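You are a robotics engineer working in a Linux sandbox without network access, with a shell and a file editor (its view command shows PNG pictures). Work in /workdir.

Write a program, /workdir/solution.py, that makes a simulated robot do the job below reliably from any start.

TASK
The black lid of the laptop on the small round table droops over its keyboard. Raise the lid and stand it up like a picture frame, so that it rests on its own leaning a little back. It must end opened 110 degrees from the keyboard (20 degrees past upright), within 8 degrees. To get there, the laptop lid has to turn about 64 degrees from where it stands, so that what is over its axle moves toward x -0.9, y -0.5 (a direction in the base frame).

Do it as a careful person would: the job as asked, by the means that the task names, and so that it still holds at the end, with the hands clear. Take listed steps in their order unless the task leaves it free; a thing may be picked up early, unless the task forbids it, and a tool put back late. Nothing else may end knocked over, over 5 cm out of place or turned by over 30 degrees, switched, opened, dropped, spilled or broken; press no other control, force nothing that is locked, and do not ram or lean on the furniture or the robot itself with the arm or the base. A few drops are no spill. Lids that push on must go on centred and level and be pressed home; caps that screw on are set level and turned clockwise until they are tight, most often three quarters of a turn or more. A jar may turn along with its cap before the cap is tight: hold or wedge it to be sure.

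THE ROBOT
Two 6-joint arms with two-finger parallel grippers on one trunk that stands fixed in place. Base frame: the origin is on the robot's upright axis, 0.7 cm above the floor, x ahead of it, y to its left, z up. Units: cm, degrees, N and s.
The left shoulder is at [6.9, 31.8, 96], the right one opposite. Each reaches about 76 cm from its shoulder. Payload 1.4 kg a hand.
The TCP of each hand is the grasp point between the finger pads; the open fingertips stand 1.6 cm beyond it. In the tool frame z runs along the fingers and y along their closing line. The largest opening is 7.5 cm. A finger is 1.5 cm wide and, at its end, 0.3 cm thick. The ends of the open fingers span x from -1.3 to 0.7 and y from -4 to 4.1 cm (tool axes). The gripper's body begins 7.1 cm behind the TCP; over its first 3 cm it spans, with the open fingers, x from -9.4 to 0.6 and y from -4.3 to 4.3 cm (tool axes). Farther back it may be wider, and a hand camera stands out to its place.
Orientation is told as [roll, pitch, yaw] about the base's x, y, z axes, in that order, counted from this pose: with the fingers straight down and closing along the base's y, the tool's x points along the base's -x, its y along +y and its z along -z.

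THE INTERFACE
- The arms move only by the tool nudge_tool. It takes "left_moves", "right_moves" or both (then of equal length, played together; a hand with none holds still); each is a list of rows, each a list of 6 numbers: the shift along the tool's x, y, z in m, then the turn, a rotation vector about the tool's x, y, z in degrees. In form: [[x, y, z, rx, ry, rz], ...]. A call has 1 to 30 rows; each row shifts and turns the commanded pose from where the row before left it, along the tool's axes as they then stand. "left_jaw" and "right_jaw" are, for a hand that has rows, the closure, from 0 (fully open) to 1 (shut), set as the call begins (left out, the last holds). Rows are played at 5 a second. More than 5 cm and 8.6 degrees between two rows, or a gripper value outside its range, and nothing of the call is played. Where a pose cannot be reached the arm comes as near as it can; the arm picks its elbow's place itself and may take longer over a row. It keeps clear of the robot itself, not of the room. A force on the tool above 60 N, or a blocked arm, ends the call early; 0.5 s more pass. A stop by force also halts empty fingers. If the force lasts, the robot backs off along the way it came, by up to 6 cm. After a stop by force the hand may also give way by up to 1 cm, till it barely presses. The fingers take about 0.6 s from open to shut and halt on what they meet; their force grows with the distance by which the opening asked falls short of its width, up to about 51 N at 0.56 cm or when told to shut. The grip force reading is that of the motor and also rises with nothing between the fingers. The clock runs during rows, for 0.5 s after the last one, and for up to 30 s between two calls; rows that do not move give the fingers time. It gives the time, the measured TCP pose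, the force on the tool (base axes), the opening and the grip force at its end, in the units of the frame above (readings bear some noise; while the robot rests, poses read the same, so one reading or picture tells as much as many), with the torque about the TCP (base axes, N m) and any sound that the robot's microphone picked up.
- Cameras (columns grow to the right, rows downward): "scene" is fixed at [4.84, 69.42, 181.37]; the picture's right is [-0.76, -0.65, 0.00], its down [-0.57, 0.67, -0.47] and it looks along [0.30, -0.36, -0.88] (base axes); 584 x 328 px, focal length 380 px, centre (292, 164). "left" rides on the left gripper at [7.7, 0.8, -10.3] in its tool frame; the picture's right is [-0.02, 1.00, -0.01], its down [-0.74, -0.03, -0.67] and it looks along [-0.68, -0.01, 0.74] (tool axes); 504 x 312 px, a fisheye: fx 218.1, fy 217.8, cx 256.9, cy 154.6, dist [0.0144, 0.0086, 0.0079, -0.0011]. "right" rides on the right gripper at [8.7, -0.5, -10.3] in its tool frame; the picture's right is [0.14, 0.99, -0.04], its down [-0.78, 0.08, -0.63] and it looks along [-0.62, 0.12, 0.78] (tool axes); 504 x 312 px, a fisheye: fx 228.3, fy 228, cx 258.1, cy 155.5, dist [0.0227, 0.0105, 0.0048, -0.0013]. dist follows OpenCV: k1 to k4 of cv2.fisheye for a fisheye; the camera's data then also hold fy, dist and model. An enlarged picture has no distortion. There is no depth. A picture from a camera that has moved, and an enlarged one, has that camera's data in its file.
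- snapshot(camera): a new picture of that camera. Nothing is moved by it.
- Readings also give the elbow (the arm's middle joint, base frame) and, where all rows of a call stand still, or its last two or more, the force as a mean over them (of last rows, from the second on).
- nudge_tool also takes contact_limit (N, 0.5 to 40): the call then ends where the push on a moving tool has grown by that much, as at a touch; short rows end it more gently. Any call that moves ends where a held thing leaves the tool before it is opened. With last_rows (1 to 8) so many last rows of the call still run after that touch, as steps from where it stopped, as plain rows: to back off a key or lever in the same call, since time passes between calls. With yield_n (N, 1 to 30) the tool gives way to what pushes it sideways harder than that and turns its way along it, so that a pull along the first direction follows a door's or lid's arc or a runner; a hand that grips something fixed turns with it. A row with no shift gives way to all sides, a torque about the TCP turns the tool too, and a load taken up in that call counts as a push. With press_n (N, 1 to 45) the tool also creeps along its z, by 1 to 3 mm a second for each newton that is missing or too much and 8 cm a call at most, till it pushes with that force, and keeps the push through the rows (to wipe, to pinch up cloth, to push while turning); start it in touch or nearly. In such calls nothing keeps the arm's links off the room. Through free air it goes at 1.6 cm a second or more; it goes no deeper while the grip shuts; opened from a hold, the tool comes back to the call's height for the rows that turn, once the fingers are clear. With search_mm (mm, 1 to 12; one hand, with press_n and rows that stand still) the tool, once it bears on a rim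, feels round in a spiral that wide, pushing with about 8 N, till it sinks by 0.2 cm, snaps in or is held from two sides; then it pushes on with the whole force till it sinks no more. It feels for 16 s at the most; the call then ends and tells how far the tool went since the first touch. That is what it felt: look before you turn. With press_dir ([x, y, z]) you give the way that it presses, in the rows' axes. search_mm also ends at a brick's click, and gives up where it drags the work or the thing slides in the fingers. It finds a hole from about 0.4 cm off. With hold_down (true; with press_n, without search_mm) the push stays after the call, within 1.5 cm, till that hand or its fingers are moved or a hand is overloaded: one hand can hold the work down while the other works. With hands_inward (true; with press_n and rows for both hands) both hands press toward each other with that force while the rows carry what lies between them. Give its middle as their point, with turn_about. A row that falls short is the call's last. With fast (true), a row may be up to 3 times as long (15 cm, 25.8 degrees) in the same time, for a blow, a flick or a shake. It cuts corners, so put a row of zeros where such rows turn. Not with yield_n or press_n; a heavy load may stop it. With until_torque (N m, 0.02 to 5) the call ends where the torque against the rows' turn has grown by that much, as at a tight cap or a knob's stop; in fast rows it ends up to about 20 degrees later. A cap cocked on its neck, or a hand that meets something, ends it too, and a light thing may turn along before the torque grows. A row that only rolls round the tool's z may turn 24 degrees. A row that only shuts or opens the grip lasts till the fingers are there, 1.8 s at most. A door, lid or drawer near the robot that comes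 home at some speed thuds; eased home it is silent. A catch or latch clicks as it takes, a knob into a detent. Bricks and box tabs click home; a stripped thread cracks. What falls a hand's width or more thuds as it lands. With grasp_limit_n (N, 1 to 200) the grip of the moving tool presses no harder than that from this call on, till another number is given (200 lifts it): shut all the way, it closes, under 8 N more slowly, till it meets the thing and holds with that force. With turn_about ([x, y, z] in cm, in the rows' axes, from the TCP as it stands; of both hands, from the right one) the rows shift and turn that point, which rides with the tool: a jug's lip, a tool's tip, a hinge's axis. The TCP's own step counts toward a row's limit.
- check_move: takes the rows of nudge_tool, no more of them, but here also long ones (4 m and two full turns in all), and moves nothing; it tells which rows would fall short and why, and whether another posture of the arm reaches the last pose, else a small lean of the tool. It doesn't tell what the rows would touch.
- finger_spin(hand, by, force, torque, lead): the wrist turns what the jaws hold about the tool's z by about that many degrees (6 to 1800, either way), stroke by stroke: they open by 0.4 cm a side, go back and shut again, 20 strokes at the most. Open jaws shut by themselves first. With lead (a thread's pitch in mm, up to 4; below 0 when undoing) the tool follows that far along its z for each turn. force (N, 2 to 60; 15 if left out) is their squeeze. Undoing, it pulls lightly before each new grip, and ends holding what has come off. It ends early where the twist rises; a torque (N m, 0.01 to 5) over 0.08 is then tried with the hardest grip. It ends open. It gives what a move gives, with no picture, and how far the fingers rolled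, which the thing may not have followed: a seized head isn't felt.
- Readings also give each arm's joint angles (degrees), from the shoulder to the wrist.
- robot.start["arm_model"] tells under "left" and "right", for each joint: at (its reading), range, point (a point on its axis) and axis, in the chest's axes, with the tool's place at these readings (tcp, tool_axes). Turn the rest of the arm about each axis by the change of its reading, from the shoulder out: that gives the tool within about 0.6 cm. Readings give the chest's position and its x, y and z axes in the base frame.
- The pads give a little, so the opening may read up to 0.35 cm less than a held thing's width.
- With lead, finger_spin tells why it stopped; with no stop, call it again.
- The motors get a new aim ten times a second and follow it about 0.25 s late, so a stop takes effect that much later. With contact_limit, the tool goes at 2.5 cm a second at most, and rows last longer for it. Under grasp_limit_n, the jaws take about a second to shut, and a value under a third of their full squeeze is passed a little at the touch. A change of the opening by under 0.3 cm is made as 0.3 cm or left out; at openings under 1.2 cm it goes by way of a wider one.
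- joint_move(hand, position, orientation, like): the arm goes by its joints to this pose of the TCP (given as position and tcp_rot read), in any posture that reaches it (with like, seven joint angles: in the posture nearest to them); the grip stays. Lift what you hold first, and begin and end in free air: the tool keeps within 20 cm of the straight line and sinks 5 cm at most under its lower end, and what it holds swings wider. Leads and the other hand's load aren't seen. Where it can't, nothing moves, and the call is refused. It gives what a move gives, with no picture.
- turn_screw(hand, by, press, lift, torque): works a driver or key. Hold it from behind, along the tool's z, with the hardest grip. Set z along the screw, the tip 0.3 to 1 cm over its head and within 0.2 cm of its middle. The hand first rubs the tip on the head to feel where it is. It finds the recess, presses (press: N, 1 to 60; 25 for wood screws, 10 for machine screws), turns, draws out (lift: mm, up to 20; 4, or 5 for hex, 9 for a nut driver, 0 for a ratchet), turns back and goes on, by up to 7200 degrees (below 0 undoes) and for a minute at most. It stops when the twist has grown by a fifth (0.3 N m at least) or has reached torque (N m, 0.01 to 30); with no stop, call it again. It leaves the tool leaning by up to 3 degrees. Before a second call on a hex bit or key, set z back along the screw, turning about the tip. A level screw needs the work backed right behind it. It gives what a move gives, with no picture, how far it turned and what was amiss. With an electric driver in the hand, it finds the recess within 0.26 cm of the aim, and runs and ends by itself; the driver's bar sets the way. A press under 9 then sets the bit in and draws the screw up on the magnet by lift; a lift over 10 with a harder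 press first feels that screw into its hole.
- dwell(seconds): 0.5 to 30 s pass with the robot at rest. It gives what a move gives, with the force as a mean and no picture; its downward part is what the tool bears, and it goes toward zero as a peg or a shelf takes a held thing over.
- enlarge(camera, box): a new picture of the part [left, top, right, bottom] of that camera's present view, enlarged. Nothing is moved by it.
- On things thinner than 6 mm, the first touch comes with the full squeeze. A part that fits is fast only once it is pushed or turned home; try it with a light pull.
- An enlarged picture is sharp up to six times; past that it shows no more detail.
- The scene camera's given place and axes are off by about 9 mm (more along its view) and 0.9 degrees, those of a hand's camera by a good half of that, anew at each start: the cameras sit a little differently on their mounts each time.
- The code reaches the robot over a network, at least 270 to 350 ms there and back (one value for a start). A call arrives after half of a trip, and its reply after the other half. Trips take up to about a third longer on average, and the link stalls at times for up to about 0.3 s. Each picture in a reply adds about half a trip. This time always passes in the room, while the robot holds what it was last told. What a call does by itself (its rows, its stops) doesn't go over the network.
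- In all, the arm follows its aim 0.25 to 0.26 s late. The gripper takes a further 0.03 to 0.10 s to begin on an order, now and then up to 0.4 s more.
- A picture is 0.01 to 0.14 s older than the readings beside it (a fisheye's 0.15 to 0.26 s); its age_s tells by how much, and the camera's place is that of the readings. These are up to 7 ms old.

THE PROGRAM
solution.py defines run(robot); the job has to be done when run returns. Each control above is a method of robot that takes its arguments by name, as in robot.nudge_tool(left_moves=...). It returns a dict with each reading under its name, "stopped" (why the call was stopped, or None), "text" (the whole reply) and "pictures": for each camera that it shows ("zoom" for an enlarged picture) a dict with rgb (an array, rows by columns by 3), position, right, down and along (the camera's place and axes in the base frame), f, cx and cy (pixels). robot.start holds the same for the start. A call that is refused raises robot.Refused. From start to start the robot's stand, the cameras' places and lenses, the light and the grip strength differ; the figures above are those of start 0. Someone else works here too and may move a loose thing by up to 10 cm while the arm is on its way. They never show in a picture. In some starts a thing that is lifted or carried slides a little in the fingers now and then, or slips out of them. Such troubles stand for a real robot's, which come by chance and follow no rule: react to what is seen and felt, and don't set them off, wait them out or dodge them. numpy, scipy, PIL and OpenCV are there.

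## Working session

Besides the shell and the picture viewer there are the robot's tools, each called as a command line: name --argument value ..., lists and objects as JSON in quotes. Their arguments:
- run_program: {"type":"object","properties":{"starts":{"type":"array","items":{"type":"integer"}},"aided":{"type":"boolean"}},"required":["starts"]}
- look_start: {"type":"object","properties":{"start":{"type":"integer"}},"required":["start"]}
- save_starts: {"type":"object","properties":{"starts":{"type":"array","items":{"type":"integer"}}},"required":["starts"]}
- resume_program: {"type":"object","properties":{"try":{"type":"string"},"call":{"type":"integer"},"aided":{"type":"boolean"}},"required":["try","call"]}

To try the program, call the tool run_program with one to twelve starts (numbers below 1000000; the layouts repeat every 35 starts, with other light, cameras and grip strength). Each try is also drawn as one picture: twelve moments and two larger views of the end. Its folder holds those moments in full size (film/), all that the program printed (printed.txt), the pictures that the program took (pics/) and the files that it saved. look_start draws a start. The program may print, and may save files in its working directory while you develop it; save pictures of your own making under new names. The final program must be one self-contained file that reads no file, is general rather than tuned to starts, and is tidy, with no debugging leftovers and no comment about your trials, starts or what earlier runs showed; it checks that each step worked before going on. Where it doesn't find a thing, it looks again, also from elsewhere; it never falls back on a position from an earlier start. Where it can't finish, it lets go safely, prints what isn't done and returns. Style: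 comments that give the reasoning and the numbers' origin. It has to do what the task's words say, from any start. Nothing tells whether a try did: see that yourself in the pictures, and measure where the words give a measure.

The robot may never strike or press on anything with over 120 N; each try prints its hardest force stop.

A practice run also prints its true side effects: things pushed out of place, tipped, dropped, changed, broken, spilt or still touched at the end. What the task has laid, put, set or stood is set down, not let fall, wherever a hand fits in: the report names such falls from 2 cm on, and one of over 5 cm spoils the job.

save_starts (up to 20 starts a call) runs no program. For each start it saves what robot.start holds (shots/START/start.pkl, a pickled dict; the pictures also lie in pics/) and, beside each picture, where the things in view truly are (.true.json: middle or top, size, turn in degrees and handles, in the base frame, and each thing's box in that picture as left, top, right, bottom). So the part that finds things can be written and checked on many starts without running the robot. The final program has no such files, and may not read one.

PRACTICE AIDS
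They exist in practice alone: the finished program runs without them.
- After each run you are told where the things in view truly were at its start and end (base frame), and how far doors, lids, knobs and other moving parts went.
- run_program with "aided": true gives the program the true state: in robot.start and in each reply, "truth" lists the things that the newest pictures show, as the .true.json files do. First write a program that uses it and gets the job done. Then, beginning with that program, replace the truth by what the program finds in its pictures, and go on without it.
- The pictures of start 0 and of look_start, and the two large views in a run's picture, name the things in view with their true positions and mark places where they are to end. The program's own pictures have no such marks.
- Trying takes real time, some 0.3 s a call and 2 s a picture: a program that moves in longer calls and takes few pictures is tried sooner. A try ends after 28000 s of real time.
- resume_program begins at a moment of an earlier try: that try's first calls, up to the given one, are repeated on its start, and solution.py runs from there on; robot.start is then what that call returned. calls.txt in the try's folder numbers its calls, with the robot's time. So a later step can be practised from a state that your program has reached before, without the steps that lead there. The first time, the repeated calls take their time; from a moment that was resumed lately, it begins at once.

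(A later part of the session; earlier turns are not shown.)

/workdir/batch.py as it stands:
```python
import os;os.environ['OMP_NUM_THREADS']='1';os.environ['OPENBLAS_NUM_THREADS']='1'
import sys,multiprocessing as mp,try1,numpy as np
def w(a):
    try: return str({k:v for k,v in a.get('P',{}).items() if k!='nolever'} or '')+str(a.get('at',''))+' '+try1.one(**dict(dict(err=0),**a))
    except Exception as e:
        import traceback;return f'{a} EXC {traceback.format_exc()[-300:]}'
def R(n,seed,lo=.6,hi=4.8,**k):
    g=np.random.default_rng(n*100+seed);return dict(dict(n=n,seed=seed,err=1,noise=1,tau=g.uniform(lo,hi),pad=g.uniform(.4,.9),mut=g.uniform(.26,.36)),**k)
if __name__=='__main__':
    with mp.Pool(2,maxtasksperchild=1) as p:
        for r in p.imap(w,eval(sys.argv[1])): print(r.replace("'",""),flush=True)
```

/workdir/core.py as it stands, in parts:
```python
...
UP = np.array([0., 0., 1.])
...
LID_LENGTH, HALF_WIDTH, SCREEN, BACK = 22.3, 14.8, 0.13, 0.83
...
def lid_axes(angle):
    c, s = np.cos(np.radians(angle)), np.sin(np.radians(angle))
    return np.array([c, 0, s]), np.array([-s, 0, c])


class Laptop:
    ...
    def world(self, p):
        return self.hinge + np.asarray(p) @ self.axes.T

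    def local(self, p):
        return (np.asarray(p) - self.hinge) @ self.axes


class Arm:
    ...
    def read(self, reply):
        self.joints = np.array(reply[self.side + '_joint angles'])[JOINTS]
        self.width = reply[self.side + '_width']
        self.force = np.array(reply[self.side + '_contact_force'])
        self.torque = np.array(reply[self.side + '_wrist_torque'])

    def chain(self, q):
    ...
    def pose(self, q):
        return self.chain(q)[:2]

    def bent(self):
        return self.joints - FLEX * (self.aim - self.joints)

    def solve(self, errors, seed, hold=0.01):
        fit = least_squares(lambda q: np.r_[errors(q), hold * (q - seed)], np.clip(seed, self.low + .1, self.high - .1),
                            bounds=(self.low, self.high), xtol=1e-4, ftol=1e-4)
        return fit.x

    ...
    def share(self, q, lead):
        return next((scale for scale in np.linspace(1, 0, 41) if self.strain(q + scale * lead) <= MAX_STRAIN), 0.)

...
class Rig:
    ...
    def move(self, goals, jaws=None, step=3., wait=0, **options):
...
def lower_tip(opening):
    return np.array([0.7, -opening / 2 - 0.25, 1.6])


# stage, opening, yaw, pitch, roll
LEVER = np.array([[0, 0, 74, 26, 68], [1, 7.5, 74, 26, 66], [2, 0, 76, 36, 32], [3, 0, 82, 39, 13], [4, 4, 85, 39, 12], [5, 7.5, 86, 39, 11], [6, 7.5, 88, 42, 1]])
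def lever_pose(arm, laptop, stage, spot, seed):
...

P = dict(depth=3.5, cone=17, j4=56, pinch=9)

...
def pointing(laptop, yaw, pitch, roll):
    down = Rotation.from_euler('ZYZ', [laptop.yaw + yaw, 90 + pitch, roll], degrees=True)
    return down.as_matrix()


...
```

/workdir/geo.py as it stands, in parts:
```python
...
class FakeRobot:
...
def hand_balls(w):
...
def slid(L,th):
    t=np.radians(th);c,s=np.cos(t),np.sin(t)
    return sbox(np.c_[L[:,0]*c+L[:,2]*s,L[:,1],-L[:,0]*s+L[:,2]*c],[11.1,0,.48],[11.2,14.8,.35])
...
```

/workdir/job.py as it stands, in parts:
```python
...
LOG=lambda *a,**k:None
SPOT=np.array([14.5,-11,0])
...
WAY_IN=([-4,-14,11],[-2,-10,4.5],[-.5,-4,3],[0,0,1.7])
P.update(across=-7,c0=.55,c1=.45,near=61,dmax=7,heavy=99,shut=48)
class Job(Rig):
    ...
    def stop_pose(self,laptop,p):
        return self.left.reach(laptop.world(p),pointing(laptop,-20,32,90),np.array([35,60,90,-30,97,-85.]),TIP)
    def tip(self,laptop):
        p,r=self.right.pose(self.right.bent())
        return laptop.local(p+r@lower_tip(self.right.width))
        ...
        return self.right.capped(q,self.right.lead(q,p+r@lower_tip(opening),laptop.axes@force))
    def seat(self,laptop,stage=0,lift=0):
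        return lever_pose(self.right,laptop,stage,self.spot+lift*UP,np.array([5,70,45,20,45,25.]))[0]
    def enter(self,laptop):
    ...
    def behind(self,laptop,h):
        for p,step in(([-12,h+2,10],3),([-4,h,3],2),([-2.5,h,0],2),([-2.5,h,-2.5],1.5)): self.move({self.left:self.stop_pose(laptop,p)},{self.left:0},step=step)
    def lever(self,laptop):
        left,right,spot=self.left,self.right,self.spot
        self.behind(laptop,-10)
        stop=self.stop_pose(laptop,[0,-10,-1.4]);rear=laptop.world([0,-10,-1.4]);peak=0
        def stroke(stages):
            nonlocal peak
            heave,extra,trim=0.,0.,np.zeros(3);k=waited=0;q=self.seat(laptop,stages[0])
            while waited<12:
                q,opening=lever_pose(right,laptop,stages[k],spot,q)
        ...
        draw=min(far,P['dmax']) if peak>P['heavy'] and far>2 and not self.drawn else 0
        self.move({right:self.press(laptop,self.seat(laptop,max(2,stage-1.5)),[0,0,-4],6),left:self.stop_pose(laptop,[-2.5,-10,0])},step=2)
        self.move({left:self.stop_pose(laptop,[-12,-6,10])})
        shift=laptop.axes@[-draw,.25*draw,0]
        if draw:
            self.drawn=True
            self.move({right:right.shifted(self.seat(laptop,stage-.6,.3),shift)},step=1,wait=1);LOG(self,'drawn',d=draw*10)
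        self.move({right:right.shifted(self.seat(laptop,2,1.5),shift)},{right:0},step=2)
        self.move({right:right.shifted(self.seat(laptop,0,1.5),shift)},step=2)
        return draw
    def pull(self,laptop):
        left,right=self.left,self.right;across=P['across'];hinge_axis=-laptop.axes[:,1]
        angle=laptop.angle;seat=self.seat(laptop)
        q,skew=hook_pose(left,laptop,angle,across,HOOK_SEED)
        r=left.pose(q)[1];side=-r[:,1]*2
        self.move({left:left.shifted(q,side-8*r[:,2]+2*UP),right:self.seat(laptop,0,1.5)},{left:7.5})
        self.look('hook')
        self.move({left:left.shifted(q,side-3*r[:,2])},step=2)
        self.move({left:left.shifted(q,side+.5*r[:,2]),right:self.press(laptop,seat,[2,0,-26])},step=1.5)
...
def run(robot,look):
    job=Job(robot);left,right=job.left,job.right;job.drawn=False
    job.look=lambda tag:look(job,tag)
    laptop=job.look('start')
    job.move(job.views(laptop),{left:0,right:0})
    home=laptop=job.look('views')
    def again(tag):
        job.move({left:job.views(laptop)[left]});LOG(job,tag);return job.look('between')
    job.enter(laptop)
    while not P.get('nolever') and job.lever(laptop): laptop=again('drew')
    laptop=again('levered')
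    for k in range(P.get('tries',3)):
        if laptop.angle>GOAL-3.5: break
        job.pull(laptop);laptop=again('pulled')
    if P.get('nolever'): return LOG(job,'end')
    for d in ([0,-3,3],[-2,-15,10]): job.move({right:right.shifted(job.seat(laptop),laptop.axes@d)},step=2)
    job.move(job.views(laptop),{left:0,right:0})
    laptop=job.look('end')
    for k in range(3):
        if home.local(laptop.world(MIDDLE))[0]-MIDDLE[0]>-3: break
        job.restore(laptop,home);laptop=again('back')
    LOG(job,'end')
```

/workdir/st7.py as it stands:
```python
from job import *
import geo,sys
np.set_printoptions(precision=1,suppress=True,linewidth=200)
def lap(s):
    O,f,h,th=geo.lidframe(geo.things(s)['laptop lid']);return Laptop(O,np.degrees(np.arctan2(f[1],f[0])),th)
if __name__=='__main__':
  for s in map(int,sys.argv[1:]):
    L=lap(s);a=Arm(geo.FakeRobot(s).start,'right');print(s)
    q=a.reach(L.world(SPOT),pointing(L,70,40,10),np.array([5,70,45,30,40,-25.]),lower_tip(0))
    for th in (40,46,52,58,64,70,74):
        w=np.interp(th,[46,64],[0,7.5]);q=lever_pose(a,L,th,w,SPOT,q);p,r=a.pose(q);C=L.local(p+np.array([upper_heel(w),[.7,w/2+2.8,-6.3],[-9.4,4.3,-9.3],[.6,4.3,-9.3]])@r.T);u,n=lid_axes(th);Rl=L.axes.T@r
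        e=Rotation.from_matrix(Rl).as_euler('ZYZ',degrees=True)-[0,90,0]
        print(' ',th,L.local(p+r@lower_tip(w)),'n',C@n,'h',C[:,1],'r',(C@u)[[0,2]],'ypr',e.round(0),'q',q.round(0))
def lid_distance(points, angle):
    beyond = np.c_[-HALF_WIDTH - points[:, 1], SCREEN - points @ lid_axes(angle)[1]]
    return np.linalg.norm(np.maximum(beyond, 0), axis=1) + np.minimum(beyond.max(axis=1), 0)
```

```bash
cd /workdir; sed -i "s/    laptop=again('levered')/    laptop=again('levered')\n    if P.get('only'): return/" job.py; python batch.py "[dict(n=3,tau=t,pad=.5,at=(x,0,-12,th),P=dict(only=1)) for x in (47,) for t in (3.7,4.6,5.5) for th in (46,54)]"; python try1.py 3 4.6 'lever$' 'dict(only=1,at=1)' 'dict(at=(47,0,-12,46))' | cut -c7-220 | sed 's/ w0.0//; s/d(.*) yaw [-0-9.]*//; s/ f[01]>base \[[^]]*\]@\[[^]]*\]//g'
```

```text
{only: 1}(47, 0, -12, 46) 3 tau 3.7 pad 0.5|lev 69 (-0.0 -0.0) y-0 tilt 3 lead 36 t 72  
{only: 1}(47, 0, -12, 54) 3 tau 3.7 pad 0.5|lev 68 (-0.1 -0.0) y-0 tilt 2 lead 37 t 69  
{only: 1}(47, 0, -12, 46) 3 tau 4.6 pad 0.5|lev 58 (-0.2 -0.1) y-1 tilt 8 lead 37 t 78  
{only: 1}(47, 0, -12, 54) 3 tau 4.6 pad 0.5|lev 60 (-0.2 -0.1) y-1 tilt 2 lead 38 t 66  
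{only: 1}(47, 0, -12, 46) 3 tau 5.5 pad 0.5|lev 58 (-0.1 -0.2) y-1 tilt 7 lead 38 t 87  
{only: 1}(47, 0, -12, 54) 3 tau 5.5 pad 0.5|lev 58 (-0.2 -0.0) y-1 tilt 3 lead 38 t 65  
s 0 heave 0 sh 100 lag 1 f -3 h -6 z -0 w-0.0| th 46.0  tilt 0.0 rf1>base [1 2 -14]@[14 -12 -0]
s 70 heave 0 sh 100 lag 4 f -3 h -6 z -0 w-0.0| th 46.0  tilt 0.0 rf1>base [1 2 -14]@[14 -12 -0]
s 100 heave 1 sh 100 lag 8 f -2 h -7 z -0 w-0.0| th 49.4  tilt 0.0 rf0>lid [-12 5 14]@[10 -14 12] rf1>base [7 -4 -25]@[14 -12 -0]
s 100 heave 4 sh 100 lag 8 f -1 h -7 z -0 w-0.0| th 49.4  tilt 0.0 rf0>lid [-12 6 13]@[10 -14 12] rf1>base [7 -4 -24]@[14 -12 -0]
s 100 heave 6 sh 100 lag 6 f 1 h -8 z -0 w-0.0| th 49.4  tilt 0.0 rf0>lid [-11 4 8]@[10 -14 12] rf1>base [6 -2 -19]@[15 -12 -0]
s 100 heave 8 sh 100 lag 4 f 3 h -8 z -0 w-0.0| th 49.4  tilt 0.0 rf0>lid [-11 3 6]@[10 -14 12] rf1>base [6 -1 -18]@[15 -12 -0]
s 200 heave 0 sh 100 lag 1 f -2 h -5 z -0 w-0.0| th 49.4  tilt 0.0 rf1>base [0 0 -13]@[14 -12 -0]
s 220 heave 0 sh 100 lag 0 f -1 h -5 z -0 w-0.0| th 49.4  tilt 0.0 rf1>base [0 0 -12]@[14 -11 -0]
s 240 heave 0 sh 100 lag 0 f -1 h -4 z -0 w-0.0| th 49.4  tilt 0.0 rf1>base [0 0 -12]@[14 -11 -0]
s 260 heave 0 sh 100 lag 0 f -1 h -3 z -0 w-0.0| th 49.4  tilt 0.0 rf1>base [0 0 -12]@[14 -11 -0]
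s 280 heave 0 sh 100 lag 1 f -0 h -3 z -0 w-0.0| th 49.4  tilt 0.0 rplate>lid [-1 0 0]@[13 -13 15] rf1>base [0 0 -12]@[14 -11 -0]
s 300 heave 1 sh 100 lag 6 f 9 h -6 z -0 w-0.0| th 49.4  tilt 0.0 rplate>lid [-4 1 2]@[13 -13 15] rf1>base [0 0 -13]@[15 -12 -0]
s 320 heave 2 sh 100 lag 10 f 15 h -7 z -0 w-0.0| th 49.4  tilt 0.0 rplate>lid [-6 1 3]@[13 -13 15] rf1>base [0 0 -14]@[16 -12 -0]
s 320 heave 5 sh 100 lag 10 f 15 h -7 z -0 w-0.0| th 49.4  tilt 0.0 rplate>lid [-8 1 4]@[13 -13 15] rf1>base [-0 0 -15]@[16 -12 -0]
s 320 heave 8 sh 100 lag 10 f 14 h -7 z -0 w-0.0| th 49.4  tilt 0.0 rplate>lid [-11 2 6]@[13 -13 15] rf1>base [-0 0 -16]@[16 -12 -0]
s 320 heave 11 sh 100 lag 9 f 14 h -6 z -0 w-0.0| th 49.4  tilt 0.0 rplate>lid [-14 2 9]@[13 -13 15] rf1>base [-0 0 -18]@[16 -12 -0]
s 320 heave 14 sh 100 lag 9 f 14 h -6 z -0 w-0.0| th 49.4  tilt 0.0 rplate>lid [-17 2 10]@[13 -13 15] rf1>base [-0 0 -19]@[16 -12 -0]
s 320 heave 17 sh 100 lag 7 f 11 h -3 z 1 w-0.0| th 49.5  tilt 0.5 rplate>lid [-18 2 16]@[13 -13 15] rf1>base [-0 0 -24]@[16 -11 0]
s 340 heave 19 sh 100 lag -4 f -6 h 9 z 8 w-0.0| th 50.2  tilt 3.2 rplate>lid [-19 2 16]@[12 -13 16] rf1>base [1 0 -27]@[14 -10 1]
s 360 heave 17 sh 100 lag -7 f -12 h 12 z 10 w-0.1| th 50.8  tilt 4.4 rplate>lid [-19 1 14]@[11 -13 17] rf1>base [2 0 -28]@[13 -10 1]
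s 360 heave 15 sh 100 lag -7 f -15 h 11 z 9 w-0.0| th 50.9  tilt 4.2 rplate>lid [-20 3 14]@[11 -13 17] rf1>base [2 -0 -29]@[13 -10 1]
s 360 heave 13 sh 100 lag 9 f 3 h -4 z 0 w-0.0| th 51.2  tilt 0.2 rplate>lid [-21 1 8]@[12 -13 16] rf1>base [0 -0 -22]@[15 -11 0]
s 360 heave 16 sh 100 lag 10 f 7 h -6 z 0 w-0.0| th 51.2  tilt 0.0 rplate>lid [-21 0 8]@[12 -13 16] rf1>base [0 -0 -21]@[15 -12 -0]
s 360 heave 19 sh 100 lag 8 f 7 h -4 z 1 w-0.0| th 51.2  tilt 0.5 rplate>lid [-21 -0 8]@[12 -13 16] rf1>base [0 0 -20]@[15 -11 0]
s 380 heave 21 sh 100 lag 2 f 5 h 3 z 7 w-0.1| th 51.6  tilt 2.6 rplate>lid [-21 1 13]@[11 -13 16] rf1>base [1 0 -25]@[15 -11 1]
s 400 heave 21 sh 100 lag -14 f -23 h 16 z 13 w-0.1| th 52.8  tilt 6.0 rplate>lid [-20 2 6]@[10 -13 17] rf1>base [2 0 -23]@[12 -9 1]
s 400 heave 17 sh 100 lag -21 f -49 h 18 z 13 w-0.1| th 52.8  tilt 7.6 rplate>lid [-19 1 4]@[9 -13 16] rf0>lid [-0 0 0]@[4 -15 9] rf1>base [3 0 -26]@[10 -9 1]
s 400 heave 13 sh 100 lag -19 f -47 h 17 z 12 w-0.0| th 52.8  tilt 7.1 rplate>lid [-21 1 16]@[9 -13 16] rf1>base [5 -0 -38]@[10 -9 1]
s 400 heave 9 sh 100 lag 6 f 11 h -8 z -0 w-0.0| th 54.3  tilt 0.0 rplate>lid [-6 0 2]@[11 -13 15] rf1>base [0 0 -25]@[16 -12 -0]
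s 420 heave 11 sh 100 lag 10 f 17 h -8 z -0 w-0.0| th 54.3  tilt 0.0 rplate>lid [-10 1 3]@[11 -13 15] rf1>base [0 0 -24]@[16 -12 -0]
s 420 heave 14 sh 100 lag 10 f 17 h -8 z -0 w-0.0| th 54.3  tilt 0.0 rplate>lid [-13 2 5]@[11 -13 15] rf1>base [0 0 -25]@[16 -12 -0]
s 420 heave 17 sh 100 lag 10 f 17 h -8 z -0 w-0.0| th 54.3  tilt 0.0 rplate>lid [-16 1 7]@[11 -13 15] rf1>base [0 0 -24]@[16 -12 -0]
s 420 heave 20 sh 100 lag 10 f 17 h -8 z -0 w-0.0| th 54.3  tilt 0.0 rplate>lid [-19 3 9]@[11 -13 15] rf1>base [-0 0 -25]@[16 -12 -0]
s 420 heave 23 sh 100 lag 10 f 16 h -7 z -0 w-0.0| th 54.4  tilt 0.0 rplate>lid [-23 3 12]@[11 -13 15] rf1>base [-0 0 -24]@[16 -12 -0]
s 420 heave 26 sh 100 lag -1 f 1 h 4 z 3 w-0.0| th 55.8  tilt 1.1 rplate>lid [-22 2 14]@[10 -13 16] rf1>base [0 0 -26]@[15 -11 0]
s 440 heave 26 sh 100 lag 1 f 3 h 3 z 3 w-0.0| th 56.1  tilt 1.2 rplate>lid [-12 2 7]@[10 -13 16] rf0>lid [-11 1 6]@[9 -10 14] rf1>base [0 -0 -26]@[15 -11 0]
s 460 heave 26 sh 100 lag 10 f 9 h -7 z -0 w-0.0| th 56.7  tilt 0.0 rf0>lid [-24 2 7]@[9 -10 14] rf1>base [0 -0 -21]@[15 -12 -0]
s 460 heave 29 sh 100 lag 9 f 9 h -7 z -0 w-0.0| th 56.7  tilt 0.0 rf0>lid [-26 2 7]@[9 -10 14] rf1>base [-0 0 -22]@[15 -12 -0]
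s 460 heave 31 sh 98 lag 9 f 9 h -7 z 1 w-0.0| th 56.7  tilt 0.2 rf0>lid [-27 2 9]@[9 -10 14] rf1>base [0 0 -24]@[15 -12 0]
s 460 heave 32 sh 95 lag 7 f 9 h -6 z 2 w-0.0| th 56.7  tilt 0.7 rf0>lid [-28 3 10]@[9 -10 14] rf1>base [0 0 -25]@[15 -12 0]
s 480 heave 30 sh 88 lag 8 f 12 h -6 z 4 w-0.0| th 58.0  tilt 1.4 rf0>lid [-28 3 10]@[8 -10 14] rf1>base [1 0 -24]@[16 -12 0]
s 480 heave 29 sh 90 lag 8 f 12 h -5 z 4 w-0.0| th 58.0  tilt 1.5 rf0>lid [-28 4 9]@[8 -10 14] rf1>base [1 0 -24]@[16 -12 0]
s 480 heave 30 sh 92 lag 8 f 13 h -5 z 4 w-0.0| th 58.0  tilt 1.5 rf0>lid [-28 4 9]@[8 -10 14] rf1>base [1 0 -24]@[16 -12 0]
4.6|lev 58 (-0.2 -0.1) y-1 tilt 8 lead 37 t 78  
```

```bash
cd /workdir; cat > st15.py <<'E'
from st7 import *
def cloud(w):
    B=geo.hand_balls(w);pts=[B]
    E=B[B[:,3]==0]
    ex=[]
    for s in(1,):
        for x in(.6,-9.4):
            for z in np.arange(-9.3,-7,.3): ex.append((x,4.3,z,0,0))
        for x in np.arange(-9.4,.7,.4): ex+= [(x,4.3,-9.3,0,0),(x,w/2+2.8,-6.3,0,0)]
        for y in np.arange(-4.3,4.3,.4): ex.append((-9.4,y,-9.3,0,0))
        for z in np.arange(-18,-9,.5): ex.append((-4.5,0,z,3.1,0))
        for z in np.arange(-6.3,1.6,.3): ex+=[(x,w/2+np.interp(z,[-6.3,-4,-2,0,1.6],[2.8,2,1.1,.55,.25]),z,0,0) for x in(.7,np.interp(z,[-6.3,-4,-2,0,1.6],[-9.4,-6,-3.8,-2,-.6]))]
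    return np.vstack([B,ex])
def reach(R,w,spot):
    B=cloud(w);X=spot+(B[:,:3]-lower_tip(w))@R.T
    for th in range(100,20,-1):
        d=geo.slid(X,th)-B[:,3]
        if d.min()<0: return th,X[d.argmin()].round(0)
if __name__=='__main__':
  L=Laptop([0,0,0],0,0)
  for yaw in (70,85,100):
    for roll in (70,55,40,25,10,0,-15):
        pitch=next(p for p in range(20,70) if (pointing(L,yaw,p,roll)@([9,0,-11.8]-lower_tip(0)))[2]>2.4)
        R=pointing(L,yaw,pitch,roll);print(yaw,pitch,roll,*reach(R,0,SPOT),*reach(R,7.5,SPOT))
E
python st15.py
```

```text
Traceback (most recent call last):
  File "/workdir/st15.py", line 24, in <module>
    R=pointing(L,yaw,pitch,roll);print(yaw,pitch,roll,*reach(R,0,SPOT),*reach(R,7.5,SPOT))
                                 ~~~~~^^^^^^^^^^^^^^^^^^^^^^^^^^^^^^^^^^^^^^^^^^^^^^^^^^^^
TypeError: Value after * must be an iterable, not NoneType
```

```bash
cd /workdir; sed -i 's/        if d.min()<0: return th,X\[d.argmin()\].round(0)/&\n    return 0,0/' st15.py; python st15.py
```

```text
70 22 70 0 0 50 [ 10. -13.  12.]
70 29 55 24 [ 18. -15.   8.] 54 [  8. -11.  11.]
70 35 40 42 [ 16. -15.  15.] 58 [  6. -11.  10.]
70 38 25 47 [ 14. -13.  15.] 61 [  4. -11.   8.]
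70 41 10 52 [ 12. -11.  15.] 64 [  9. -16.  14.]
70 41 0 56 [ 10. -11.  15.] 68 [ 5. -7. 13.]
70 40 -15 62 [  7. -11.  14.] 78 [ 2. -8. 10.]
85 22 70 0 0 48 [ 11. -14.  12.]
85 29 55 27 [ 19. -15.  10.] 53 [  8. -13.  11.]
85 35 40 40 [ 16. -15.  14.] 57 [  6. -13.  10.]
85 38 25 46 [ 14. -13.  15.] 60 [  5. -14.   8.]
85 41 10 52 [ 12. -12.  15.] 66 [ 6. -8. 14.]
85 41 0 55 [ 10. -12.  15.] 71 [ 4. -9. 13.]
85 40 -15 61 [  7. -13.  14.] 80 [  2. -11.  10.]
100 22 70 0 0 45 [ 12. -15.  12.]
100 29 55 26 [ 20. -14.  10.] 51 [  9. -15.  11.]
100 35 40 39 [ 17. -14.  14.] 54 [  7. -15.  10.]
100 38 25 45 [ 15. -13.  15.] 59 [  9. -10.  16.]
100 41 10 51 [ 12. -13.  15.] 67 [  6. -11.  14.]
100 41 0 54 [ 10. -13.  15.] 72 [  4. -12.  13.]
100 40 -15 58 [  8. -15.  13.] 77 [  2. -15.  10.]
```

```bash
cd /workdir; cp job.py job_v3.py; cp core.py core_v3.py; python - <<'E'
s=open('core.py').read()
a=s.index("# stage, opening");b=s.index("P = dict")
s=s[:a]+'''def lever_pose(arm, laptop, roll, opening, spot, seed):
    wanted = pointing(laptop, np.interp(roll, [5, 40], [86, 75]), np.interp(roll, [10, 32, 68], [41, 36, 26]), roll)

    def errors(q):
        p, r = arm.pose(q)
        return np.r_[2 * (p + r @ lower_tip(opening) - laptop.world(spot)), 30 * (r[2, 1] - wanted[2, 1]),
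                     [5, 5, 10] * (r[:, 2] - wanted[:, 2]), 3 * max(0, 2.4 - (r @ ([9, 0, -11.8] - lower_tip(opening)))[2])]
    return arm.solve(errors, seed, 0.002)


def side_pose(arm, laptop):
    along, normal = lid_axes(laptop.angle)
    grip = 15 * along + (SCREEN + BACK) / 2 * normal + [0, 2 - HALF_WIDTH, 0]

    def errors(q):
        p, r = arm.pose(q)
        return np.r_[laptop.local(p) - grip, 30 * (r[:, 1] @ laptop.axes + normal), 3 * (r[:, 2] @ laptop.axes - [0, 1, 0]),
                     .3 * max(0, 35 - q[2]), .3 * max(0, 25 - q[4])]
    return arm.solve(errors, np.array([5, 70, 45, 20, 30, 25.]), 0.002)


'''+s[b:]
open('core.py','w').write(s)
E
cat > st16.py <<'E'
from core import *
import geo
np.set_printoptions(precision=0,suppress=True,linewidth=200)
a=Arm(geo.FakeRobot(3).start,'right');print(a.low,a.high)
for sg in (1,-1):
  for x,y,w,th in [(59,2,-9,46),(59,-3,-10,62),(52,6,-5,52),(56,-9,-16,50),(47,4,-9,50),(46,0,-10,110),(44,7,-3,110),(44,-7,-17,110)]:
    L=Laptop([x,y,75],w,th);along,normal=lid_axes(th);grip=15*along+.5*normal+[0,2-HALF_WIDTH,0]
    def errors(q):
        p,r=a.pose(q)
        return np.r_[L.local(p)-grip,30*(r[:,1]@L.axes-sg*normal),3*(r[:,2]@L.axes-[0,1,0]),.3*max(0,35-q[2]),.3*max(0,25-q[4])]
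    best=min((a.solve(errors,np.array([5,70,45,j4,35,j7]),.002) for j4 in(-40,20,60) for j7 in(-90,0,90)),key=lambda q:np.sum(errors(q)**2))
    p,r=a.pose(best);R=L.axes.T@r
    print(sg,x,y,w,th,best,'err %.2f'%np.linalg.norm(errors(best)[:6]),'tilt %.0f'%np.degrees(np.arcsin(R[:,2]@along)),'cam',L.local(p+r@[9,0,-11.8]),'heel',L.local(p+r@[-9.4,0,-7]),'j4',L.local(a.chain(best)[2][3]))
E
python st16.py
```

```text
[-140.  -80.   24.  -80.   10. -110.] [165. 110. 167.  70. 170. 115.]
1 59 2 -9 46 [  1.  95.  35. -68.  25.  71.] err 0.44 tilt 17 cam [  1. -22.   3.] heel [ 15. -22.  16.] j4 [  3. -31.   7.]
1 59 -3 -10 62 [ -3.  80.  60. -80.  18.  59.] err 1.98 tilt 12 cam [  1. -21.   4.] heel [ 11. -21.  21.] j4 [  1. -30.  11.]
1 52 6 -5 52 [  6.  76.  70. -80.  22.  61.] err 0.95 tilt 12 cam [  2. -22.   4.] heel [ 14. -21.  18.] j4 [  3. -31.  10.]
1 56 -9 -16 50 [-10.  74.  75. -80.  17.  62.] err 2.36 tilt 11 cam [  2. -21.   4.] heel [ 15. -20.  18.] j4 [  3. -29.  11.]
1 47 4 -9 50 [  4.  62.  97. -80.  20.  51.] err 1.38 tilt 7 cam [  2. -23.   4.] heel [ 15. -20.  19.] j4 [  3. -31.  13.]
1 46 0 -10 110 [  8.  14. 151. -47.  25. -46.] err 0.08 tilt -12 cam [ -3. -26.   8.] heel [ -9. -18.  24.] j4 [-15. -30.  25.]
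1 44 7 -3 110 [ 17.  22. 146. -58.  25. -38.] err 0.07 tilt -9 cam [ -3. -26.   7.] heel [ -9. -18.  24.] j4 [-15. -31.  23.]
1 44 -7 -17 110 [ -2.  -1. 160. -33.  25. -55.] err 0.09 tilt -15 cam [ -4. -26.   9.] heel [ -9. -17.  24.] j4 [-14. -29.  26.]
-1 59 2 -9 46 [   4.   97.   46.  -80.   24. -110.] err 1.19 tilt 13 cam [ 15. -26.  15.] heel [  4. -17.   3.] j4 [ -1. -29.   2.]
-1 59 -3 -10 62 [ -4.  78.  34.  70.  19. 115.] err 2.63 tilt -20 cam [ 10. -21.  25.] heel [  1. -23.   8.] j4 [  5. -30.  22.]
-1 52 6 -5 52 [  5.  76.  44.  70.  18. 115.] err 4.14 tilt -22 cam [ 13. -22.  22.] heel [  3. -24.   6.] j4 [  8. -31.  20.]
-1 56 -9 -16 50 [-11.  74.  49.  70.  16. 115.] err 3.01 tilt -17 cam [ 14. -21.  21.] heel [  3. -22.   6.] j4 [  9. -30.  20.]
-1 47 4 -9 50 [  3.  67.  59.  70.  22. 115.] err 0.91 tilt -28 cam [ 17. -19.  22.] heel [  6. -24.   8.] j4 [ 13. -30.  22.]
-1 46 0 -10 110 [  3.  28. 144. -34.  27. 115.] err 0.44 tilt -21 cam [-10. -21.  26.] heel [ -3. -23.   8.] j4 [-11. -31.  21.]
-1 44 7 -3 110 [ 14.  25. 138. -25.  36. 115.] err 0.83 tilt -28 cam [-10. -20.  27.] heel [ -3. -24.   9.] j4 [-11. -31.  23.]
-1 44 -7 -17 110 [ -9.  22. 155. -34.  24. 109.] err 0.09 tilt -21 cam [-10. -21.  26.] heel [ -3. -23.   8.] j4 [-11. -30.  21.]
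```

```bash
cd /workdir; python - <<'E'
s=open('core.py').read()
a=s.index("def side_pose");b=s.index("P = dict")
s=s[:a]+s[b:]
open('core.py','w').write(s)
s=open('job.py').read()
s=s.replace("""    def seat(self,laptop,stage=0,lift=0):
        return lever_pose(self.right,laptop,stage,self.spot+lift*UP,np.array([5,70,45,20,45,25.]))[0]""","""    def seat(self,laptop,roll=68,lift=0,opening=0):
        return lever_pose(self.right,laptop,roll,opening,self.spot+lift*UP,np.array([5,70,45,20,45,25.]))""")
s=s.replace("self.seat(laptop,0,1.5)","self.seat(laptop,lift=1.5)")
a=s.index("    def lever(self");b=s.index("    def pull(self")
s=s[:a]+'''    def lever(self,laptop,torque):
        left,right,spot=self.left,self.right,self.spot
        self.behind(laptop,-10)
        stop=self.stop_pose(laptop,[0,-10,-1.4]);rear=laptop.world([0,-10,-1.4])
        def prop(roll,opening,torque):
            q=self.seat(laptop,roll,0,opening);on_tool=[-9.4,max(4.3,opening/2+2.8),-7]
            p,r=right.pose(q);tip,heel=p+r@lower_tip(opening),p+r@on_tool
            f,_,z=laptop.local(heel);normal=laptop.axes@[-z,0,f]/np.hypot(f,z);heave=100*torque/np.hypot(f,z)
            lead=right.lead(q,tip,laptop.axes@[-P['tipf']*torque,0,-max(8+3*torque,P['dn']*torque)])+right.lead(q,heel,heave*normal);share=right.share(q,lead)
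            self.move({right:q+share*lead,left:stop+left.lead(stop,rear,laptop.axes@[max(2,.85*share*heave-4),0,-4])},{right:opening},step=1.5,wait=1,grasp_limit_n=200)
            p,r=right.pose(right.bent());lag=(heel-p-r@on_tool)@normal;off=self.tip(laptop)-spot
            LOG(self,'lever',roll=roll,o=opening*10,T=torque*10,sh=share*100,lag=lag*10,f=off[0]*10,h=off[1]*10,z=off[2]*10)
            return lag,off
        roll=np.interp(laptop.angle-5,[41,46,52,55],[40,25,10,5])
        for stroke in range(4):
            self.move({right:self.seat(laptop,roll,.7),left:stop},{right:0},step=2)
            while prop(roll,0,0)[0]<.45 and roll>P['roll']: roll=max(P['roll'],roll-5)
            load=0 if roll==P['roll'] else torque
            for opening in np.linspace(0,7.5,7):
                lag,off=prop(roll,opening,load)
                if lag>.4 and not load:
                    load=torque;lag,off=prop(roll,max(0,opening-1.25),load)
                if off[0]>2.5 or off[2]>1.5: break
            prop(roll,opening,0)
            if roll==P['roll'] or opening<5: break
            roll=max(P['roll'],roll-10)
        self.move({right:self.seat(laptop,25,1.5),left:self.stop_pose(laptop,[-2.5,-10,0])},{right:0},step=2)
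        self.move({left:self.stop_pose(laptop,[-12,-6,10]),right:self.seat(laptop,lift=1.5)})
'''+s[b:]
s=s.replace("heavy=99,","tipf=0,dn=6.5,roll=5,t0=3.4,")
s=s.replace("    while not P.get('nolever') and job.lever(laptop): laptop=again('drew')\n","    if not P.get('nolever'): job.lever(laptop,P['t0'])\n")
open('job.py','w').write(s)
E
python batch.py "[dict(n=n,tau=t,pad=.5,P=dict(only=1,t0=t0)) for n in (34,12,17) for t,t0 in ((.7,1.2),(2.2,1.2),(2.2,3.4),(4,3.4),(5,3.4),(5.8,3.4))]" | sed 's/only: 1, //; s/pad 0.5//'
```

```text
{t0: 1.2} 34 tau 0.7 |lev 67 (-0.1 -0.0) y-0 tilt 0 lead 20 t 58 {(rightmotor, lid): 7} 
{t0: 1.2} 34 tau 2.2 |lev 60 (-0.1 0.0) y-0 tilt 0 lead 23 t 58 {(rightmotor, lid): 8} 
{t0: 3.4} 34 tau 2.2 |lev 70 (0.0 0.0) y-0 tilt 0 lead 37 t 64 {(rightmotor, lid): 18} 
{t0: 3.4} 34 tau 4 |lev 62 (-0.0 0.0) y-0 tilt 4 lead 38 t 63 {(rightmotor, lid): 10} 
{t0: 3.4} 34 tau 5 |lev 56 (-0.3 1.2) y1 tilt 6 lead 37 t 63  
{t0: 3.4} 34 tau 5.8 |lev 51 (-0.3 0.1) y-1 tilt 3 lead 36 t 54  
{t0: 1.2} 12 tau 0.7 |lev 69 (-0.1 0.0) y-0 tilt 0 lead 19 t 43 {(rightcam, table): 8, (rightmotor, lid): 5} 
{t0: 1.2} 12 tau 2.2 |lev 63 (-0.1 0.0) y-0 tilt 0 lead 21 t 43 {(rightcam, table): 8, (rightmotor, lid): 5} 
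{t0: 3.4} 12 tau 2.2 |lev 72 (0.0 -0.0) y-0 tilt 0 lead 35 t 46 {(rightcam, table): 8, (rightmotor, lid): 13} 
{t0: 3.4} 12 tau 4 |lev 64 (-0.1 0.1) y0 tilt 2 lead 37 t 46 {(rightcam, table): 8, (rightmotor, lid): 14} 
{t0: 3.4} 12 tau 5 |lev 62 (-0.1 0.1) y0 tilt 2 lead 37 t 46 {(rightcam, table): 8, (rightmotor, lid): 14} 
{t0: 3.4} 12 tau 5.8 |lev 62 (-0.1 0.1) y0 tilt 2 lead 38 t 46 {(rightcam, table): 8, (rightmotor, lid): 14} 
{t0: 1.2} 17 tau 0.7 |lev 68 (-0.1 0.0) y-0 tilt 0 lead 16 t 57  
{t0: 1.2} 17 tau 2.2 |lev 59 (-0.2 -0.1) y-1 tilt 0 lead 21 t 57  
{t0: 3.4} 17 tau 2.2 |lev 69 (-0.1 0.0) y-0 tilt 0 lead 29 t 57  
{t0: 3.4} 17 tau 4 |lev 60 (-0.1 -0.0) y-0 tilt 8 lead 38 t 61  
{t0: 3.4} 17 tau 5 |lev 56 (-0.2 -0.1) y-1 tilt 6 lead 37 t 62  
{t0: 3.4} 17 tau 5.8 |lev 49 (-0.2 -0.0) y-1 tilt 2 lead 27 t 42  
```

```bash
cd /workdir; python try1.py 17 5 'lever$' 'dict(only=1,at=1)' | cut -c7-220 | sed 's/ w-\?0.[01]//; s/d(.*) yaw [-0-9.]*//; s/ f[01]>base \[[^]]*\]@\[[^]]*\]//g'
```

```text
roll 30 o 0 T 0 sh 100 lag 1 f -1 h -5 z 0| th 49.2  tilt 0.0 rf1>base [0 0 -8]@[14 -12 -0]
roll 25 o 0 T 0 sh 100 lag 1 f -1 h -5 z 0| th 49.2  tilt 0.0 rf1>base [0 0 -8]@[14 -12 -0]
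roll 20 o 0 T 0 sh 100 lag 1 f -1 h -5 z 0| th 49.2  tilt 0.0 rf1>base [0 0 -8]@[14 -12 -0]
roll 15 o 0 T 0 sh 100 lag 3 f 4 h -7 z 0| th 49.2  tilt 0.0 rplate>lid [-2 0 1]@[13 -13 15] rf1>base [0 0 -8]@[15 -12 -0]
roll 10 o 0 T 0 sh 100 lag 10 f 15 h -13 z 0| th 49.2  tilt 0.0 rplate>lid [-5 1 2]@[13 -13 15] rf1>base [0 0 -9]@[16 -12 -0]
roll 10 o 0 T 34 sh 100 lag 9 f 14 h -13 z 0| th 49.2  tilt 0.1 rplate>lid [-19 1 13]@[13 -13 15] rf1>base [-0 0 -22]@[16 -12 0]
roll 10 o 12 T 34 sh 100 lag 10 f 19 h -13 z 3| th 49.4  tilt 1.0 rplate>lid [-21 2 14]@[12 -13 15] rf1>base [0 0 -24]@[16 -12 0]
roll 10 o 25 T 34 sh 100 lag 10 f 23 h -14 z 6| th 49.8  tilt 2.2 rplate>lid [-22 2 15]@[12 -13 16] rf1>base [1 0 -25]@[17 -12 1]
roll 10 o 38 T 34 sh 100 lag 8 f 22 h -13 z 10| th 50.7  tilt 3.5 rplate>lid [-23 2 13]@[11 -13 16] rf1>base [1 0 -25]@[17 -12 1]
roll 10 o 50 T 34 sh 100 lag -3 f 1 h -2 z 14| th 53.1  tilt 5.5 rplate>lid [-22 3 14]@[10 -13 17] rf1>base [2 0 -28]@[15 -11 1]
roll 10 o 62 T 34 sh 100 lag 4 f 6 h -12 z 13| th 54.4  tilt 4.9 rf0>lid [-24 4 6]@[9 -10 16] rf1>base [2 -0 -22]@[15 -12 1]
roll 10 o 75 T 34 sh 100 lag 15 f 21 h -22 z 11| th 55.7  tilt 4.0 rf0>lid [-26 3 6]@[8 -10 15] rf1>base [2 -0 -21]@[17 -13 1]
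roll 10 o 75 T 0 sh 100 lag 26 f 30 h -32 z 0| th 55.7  tilt 0.0 rf0>lid [-7 0 2]@[9 -10 13] rf1>base [0 0 -8]@[17 -14 -0]
roll 5 o 0 T 0 sh 100 lag -1 f -3 h -2 z 0| th 55.7  tilt 0.0 rf1>base [0 0 -8]@[14 -11 -0]
roll 5 o 0 T 0 sh 100 lag -1 f -2 h -2 z 0| th 55.7  tilt 0.0 rf1>base [0 0 -8]@[14 -11 -0]
roll 5 o 12 T 0 sh 100 lag 2 f 3 h -2 z 0| th 55.7  tilt 0.0 rf1>base [-0 0 -8]@[15 -11 -0]
roll 5 o 25 T 0 sh 100 lag 4 f 6 h -3 z 0| th 55.7  tilt 0.0 rplate>lid [-2 0 1]@[10 -12 15] rf1>base [0 -0 -9]@[15 -11 -0]
roll 5 o 38 T 0 sh 100 lag 10 f 15 h -7 z 0| th 55.7  tilt 0.0 rplate>lid [-5 -0 1]@[10 -12 15] rf1>base [0 -0 -9]@[16 -12 -0]
roll 5 o 25 T 34 sh 100 lag 4 f 8 h -4 z -0| th 55.7  tilt 0.0 rplate>lid [-21 1 15]@[10 -12 15] rf1>base [-0 0 -24]@[15 -11 -0]
roll 5 o 50 T 34 sh 100 lag 10 f 20 h -5 z 5| th 55.7  tilt 1.6 rplate>lid [-25 1 15]@[9 -12 15] rf1>base [0 -0 -26]@[17 -12 0]
roll 5 o 62 T 34 sh 100 lag 14 f 25 h -9 z 7| th 56.0  tilt 2.4 rplate>lid [-19 1 9]@[9 -12 15] rf0>lid [-8 0 3]@[8 -10 13] rf1>base [1 -0 -24]@[17 -12 1]
roll 5 o 75 T 34 sh 92 lag 26 f 34 h -25 z 5| th 56.1  tilt 1.6 rf0>base [0 -0 -4]@[10 -12 0] rf0>lid [-28 1 7]@[8 -10 13] rf1>base [0 -0 -16]@[18 -13 0]
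roll 5 o 75 T 0 sh 100 lag 31 f 34 h -30 z 1| th 56.1  tilt 0.1 rf0>base [-0 -0 -8]@[10 -12 0] rf0>lid [-13 -0 5]@[8 -10 13] rf1>base [-0 -0 -1]@[18 -14 0]
 5|lev 56 (-0.2 -0.1) y-1 tilt 6 lead 37 t 62  
```

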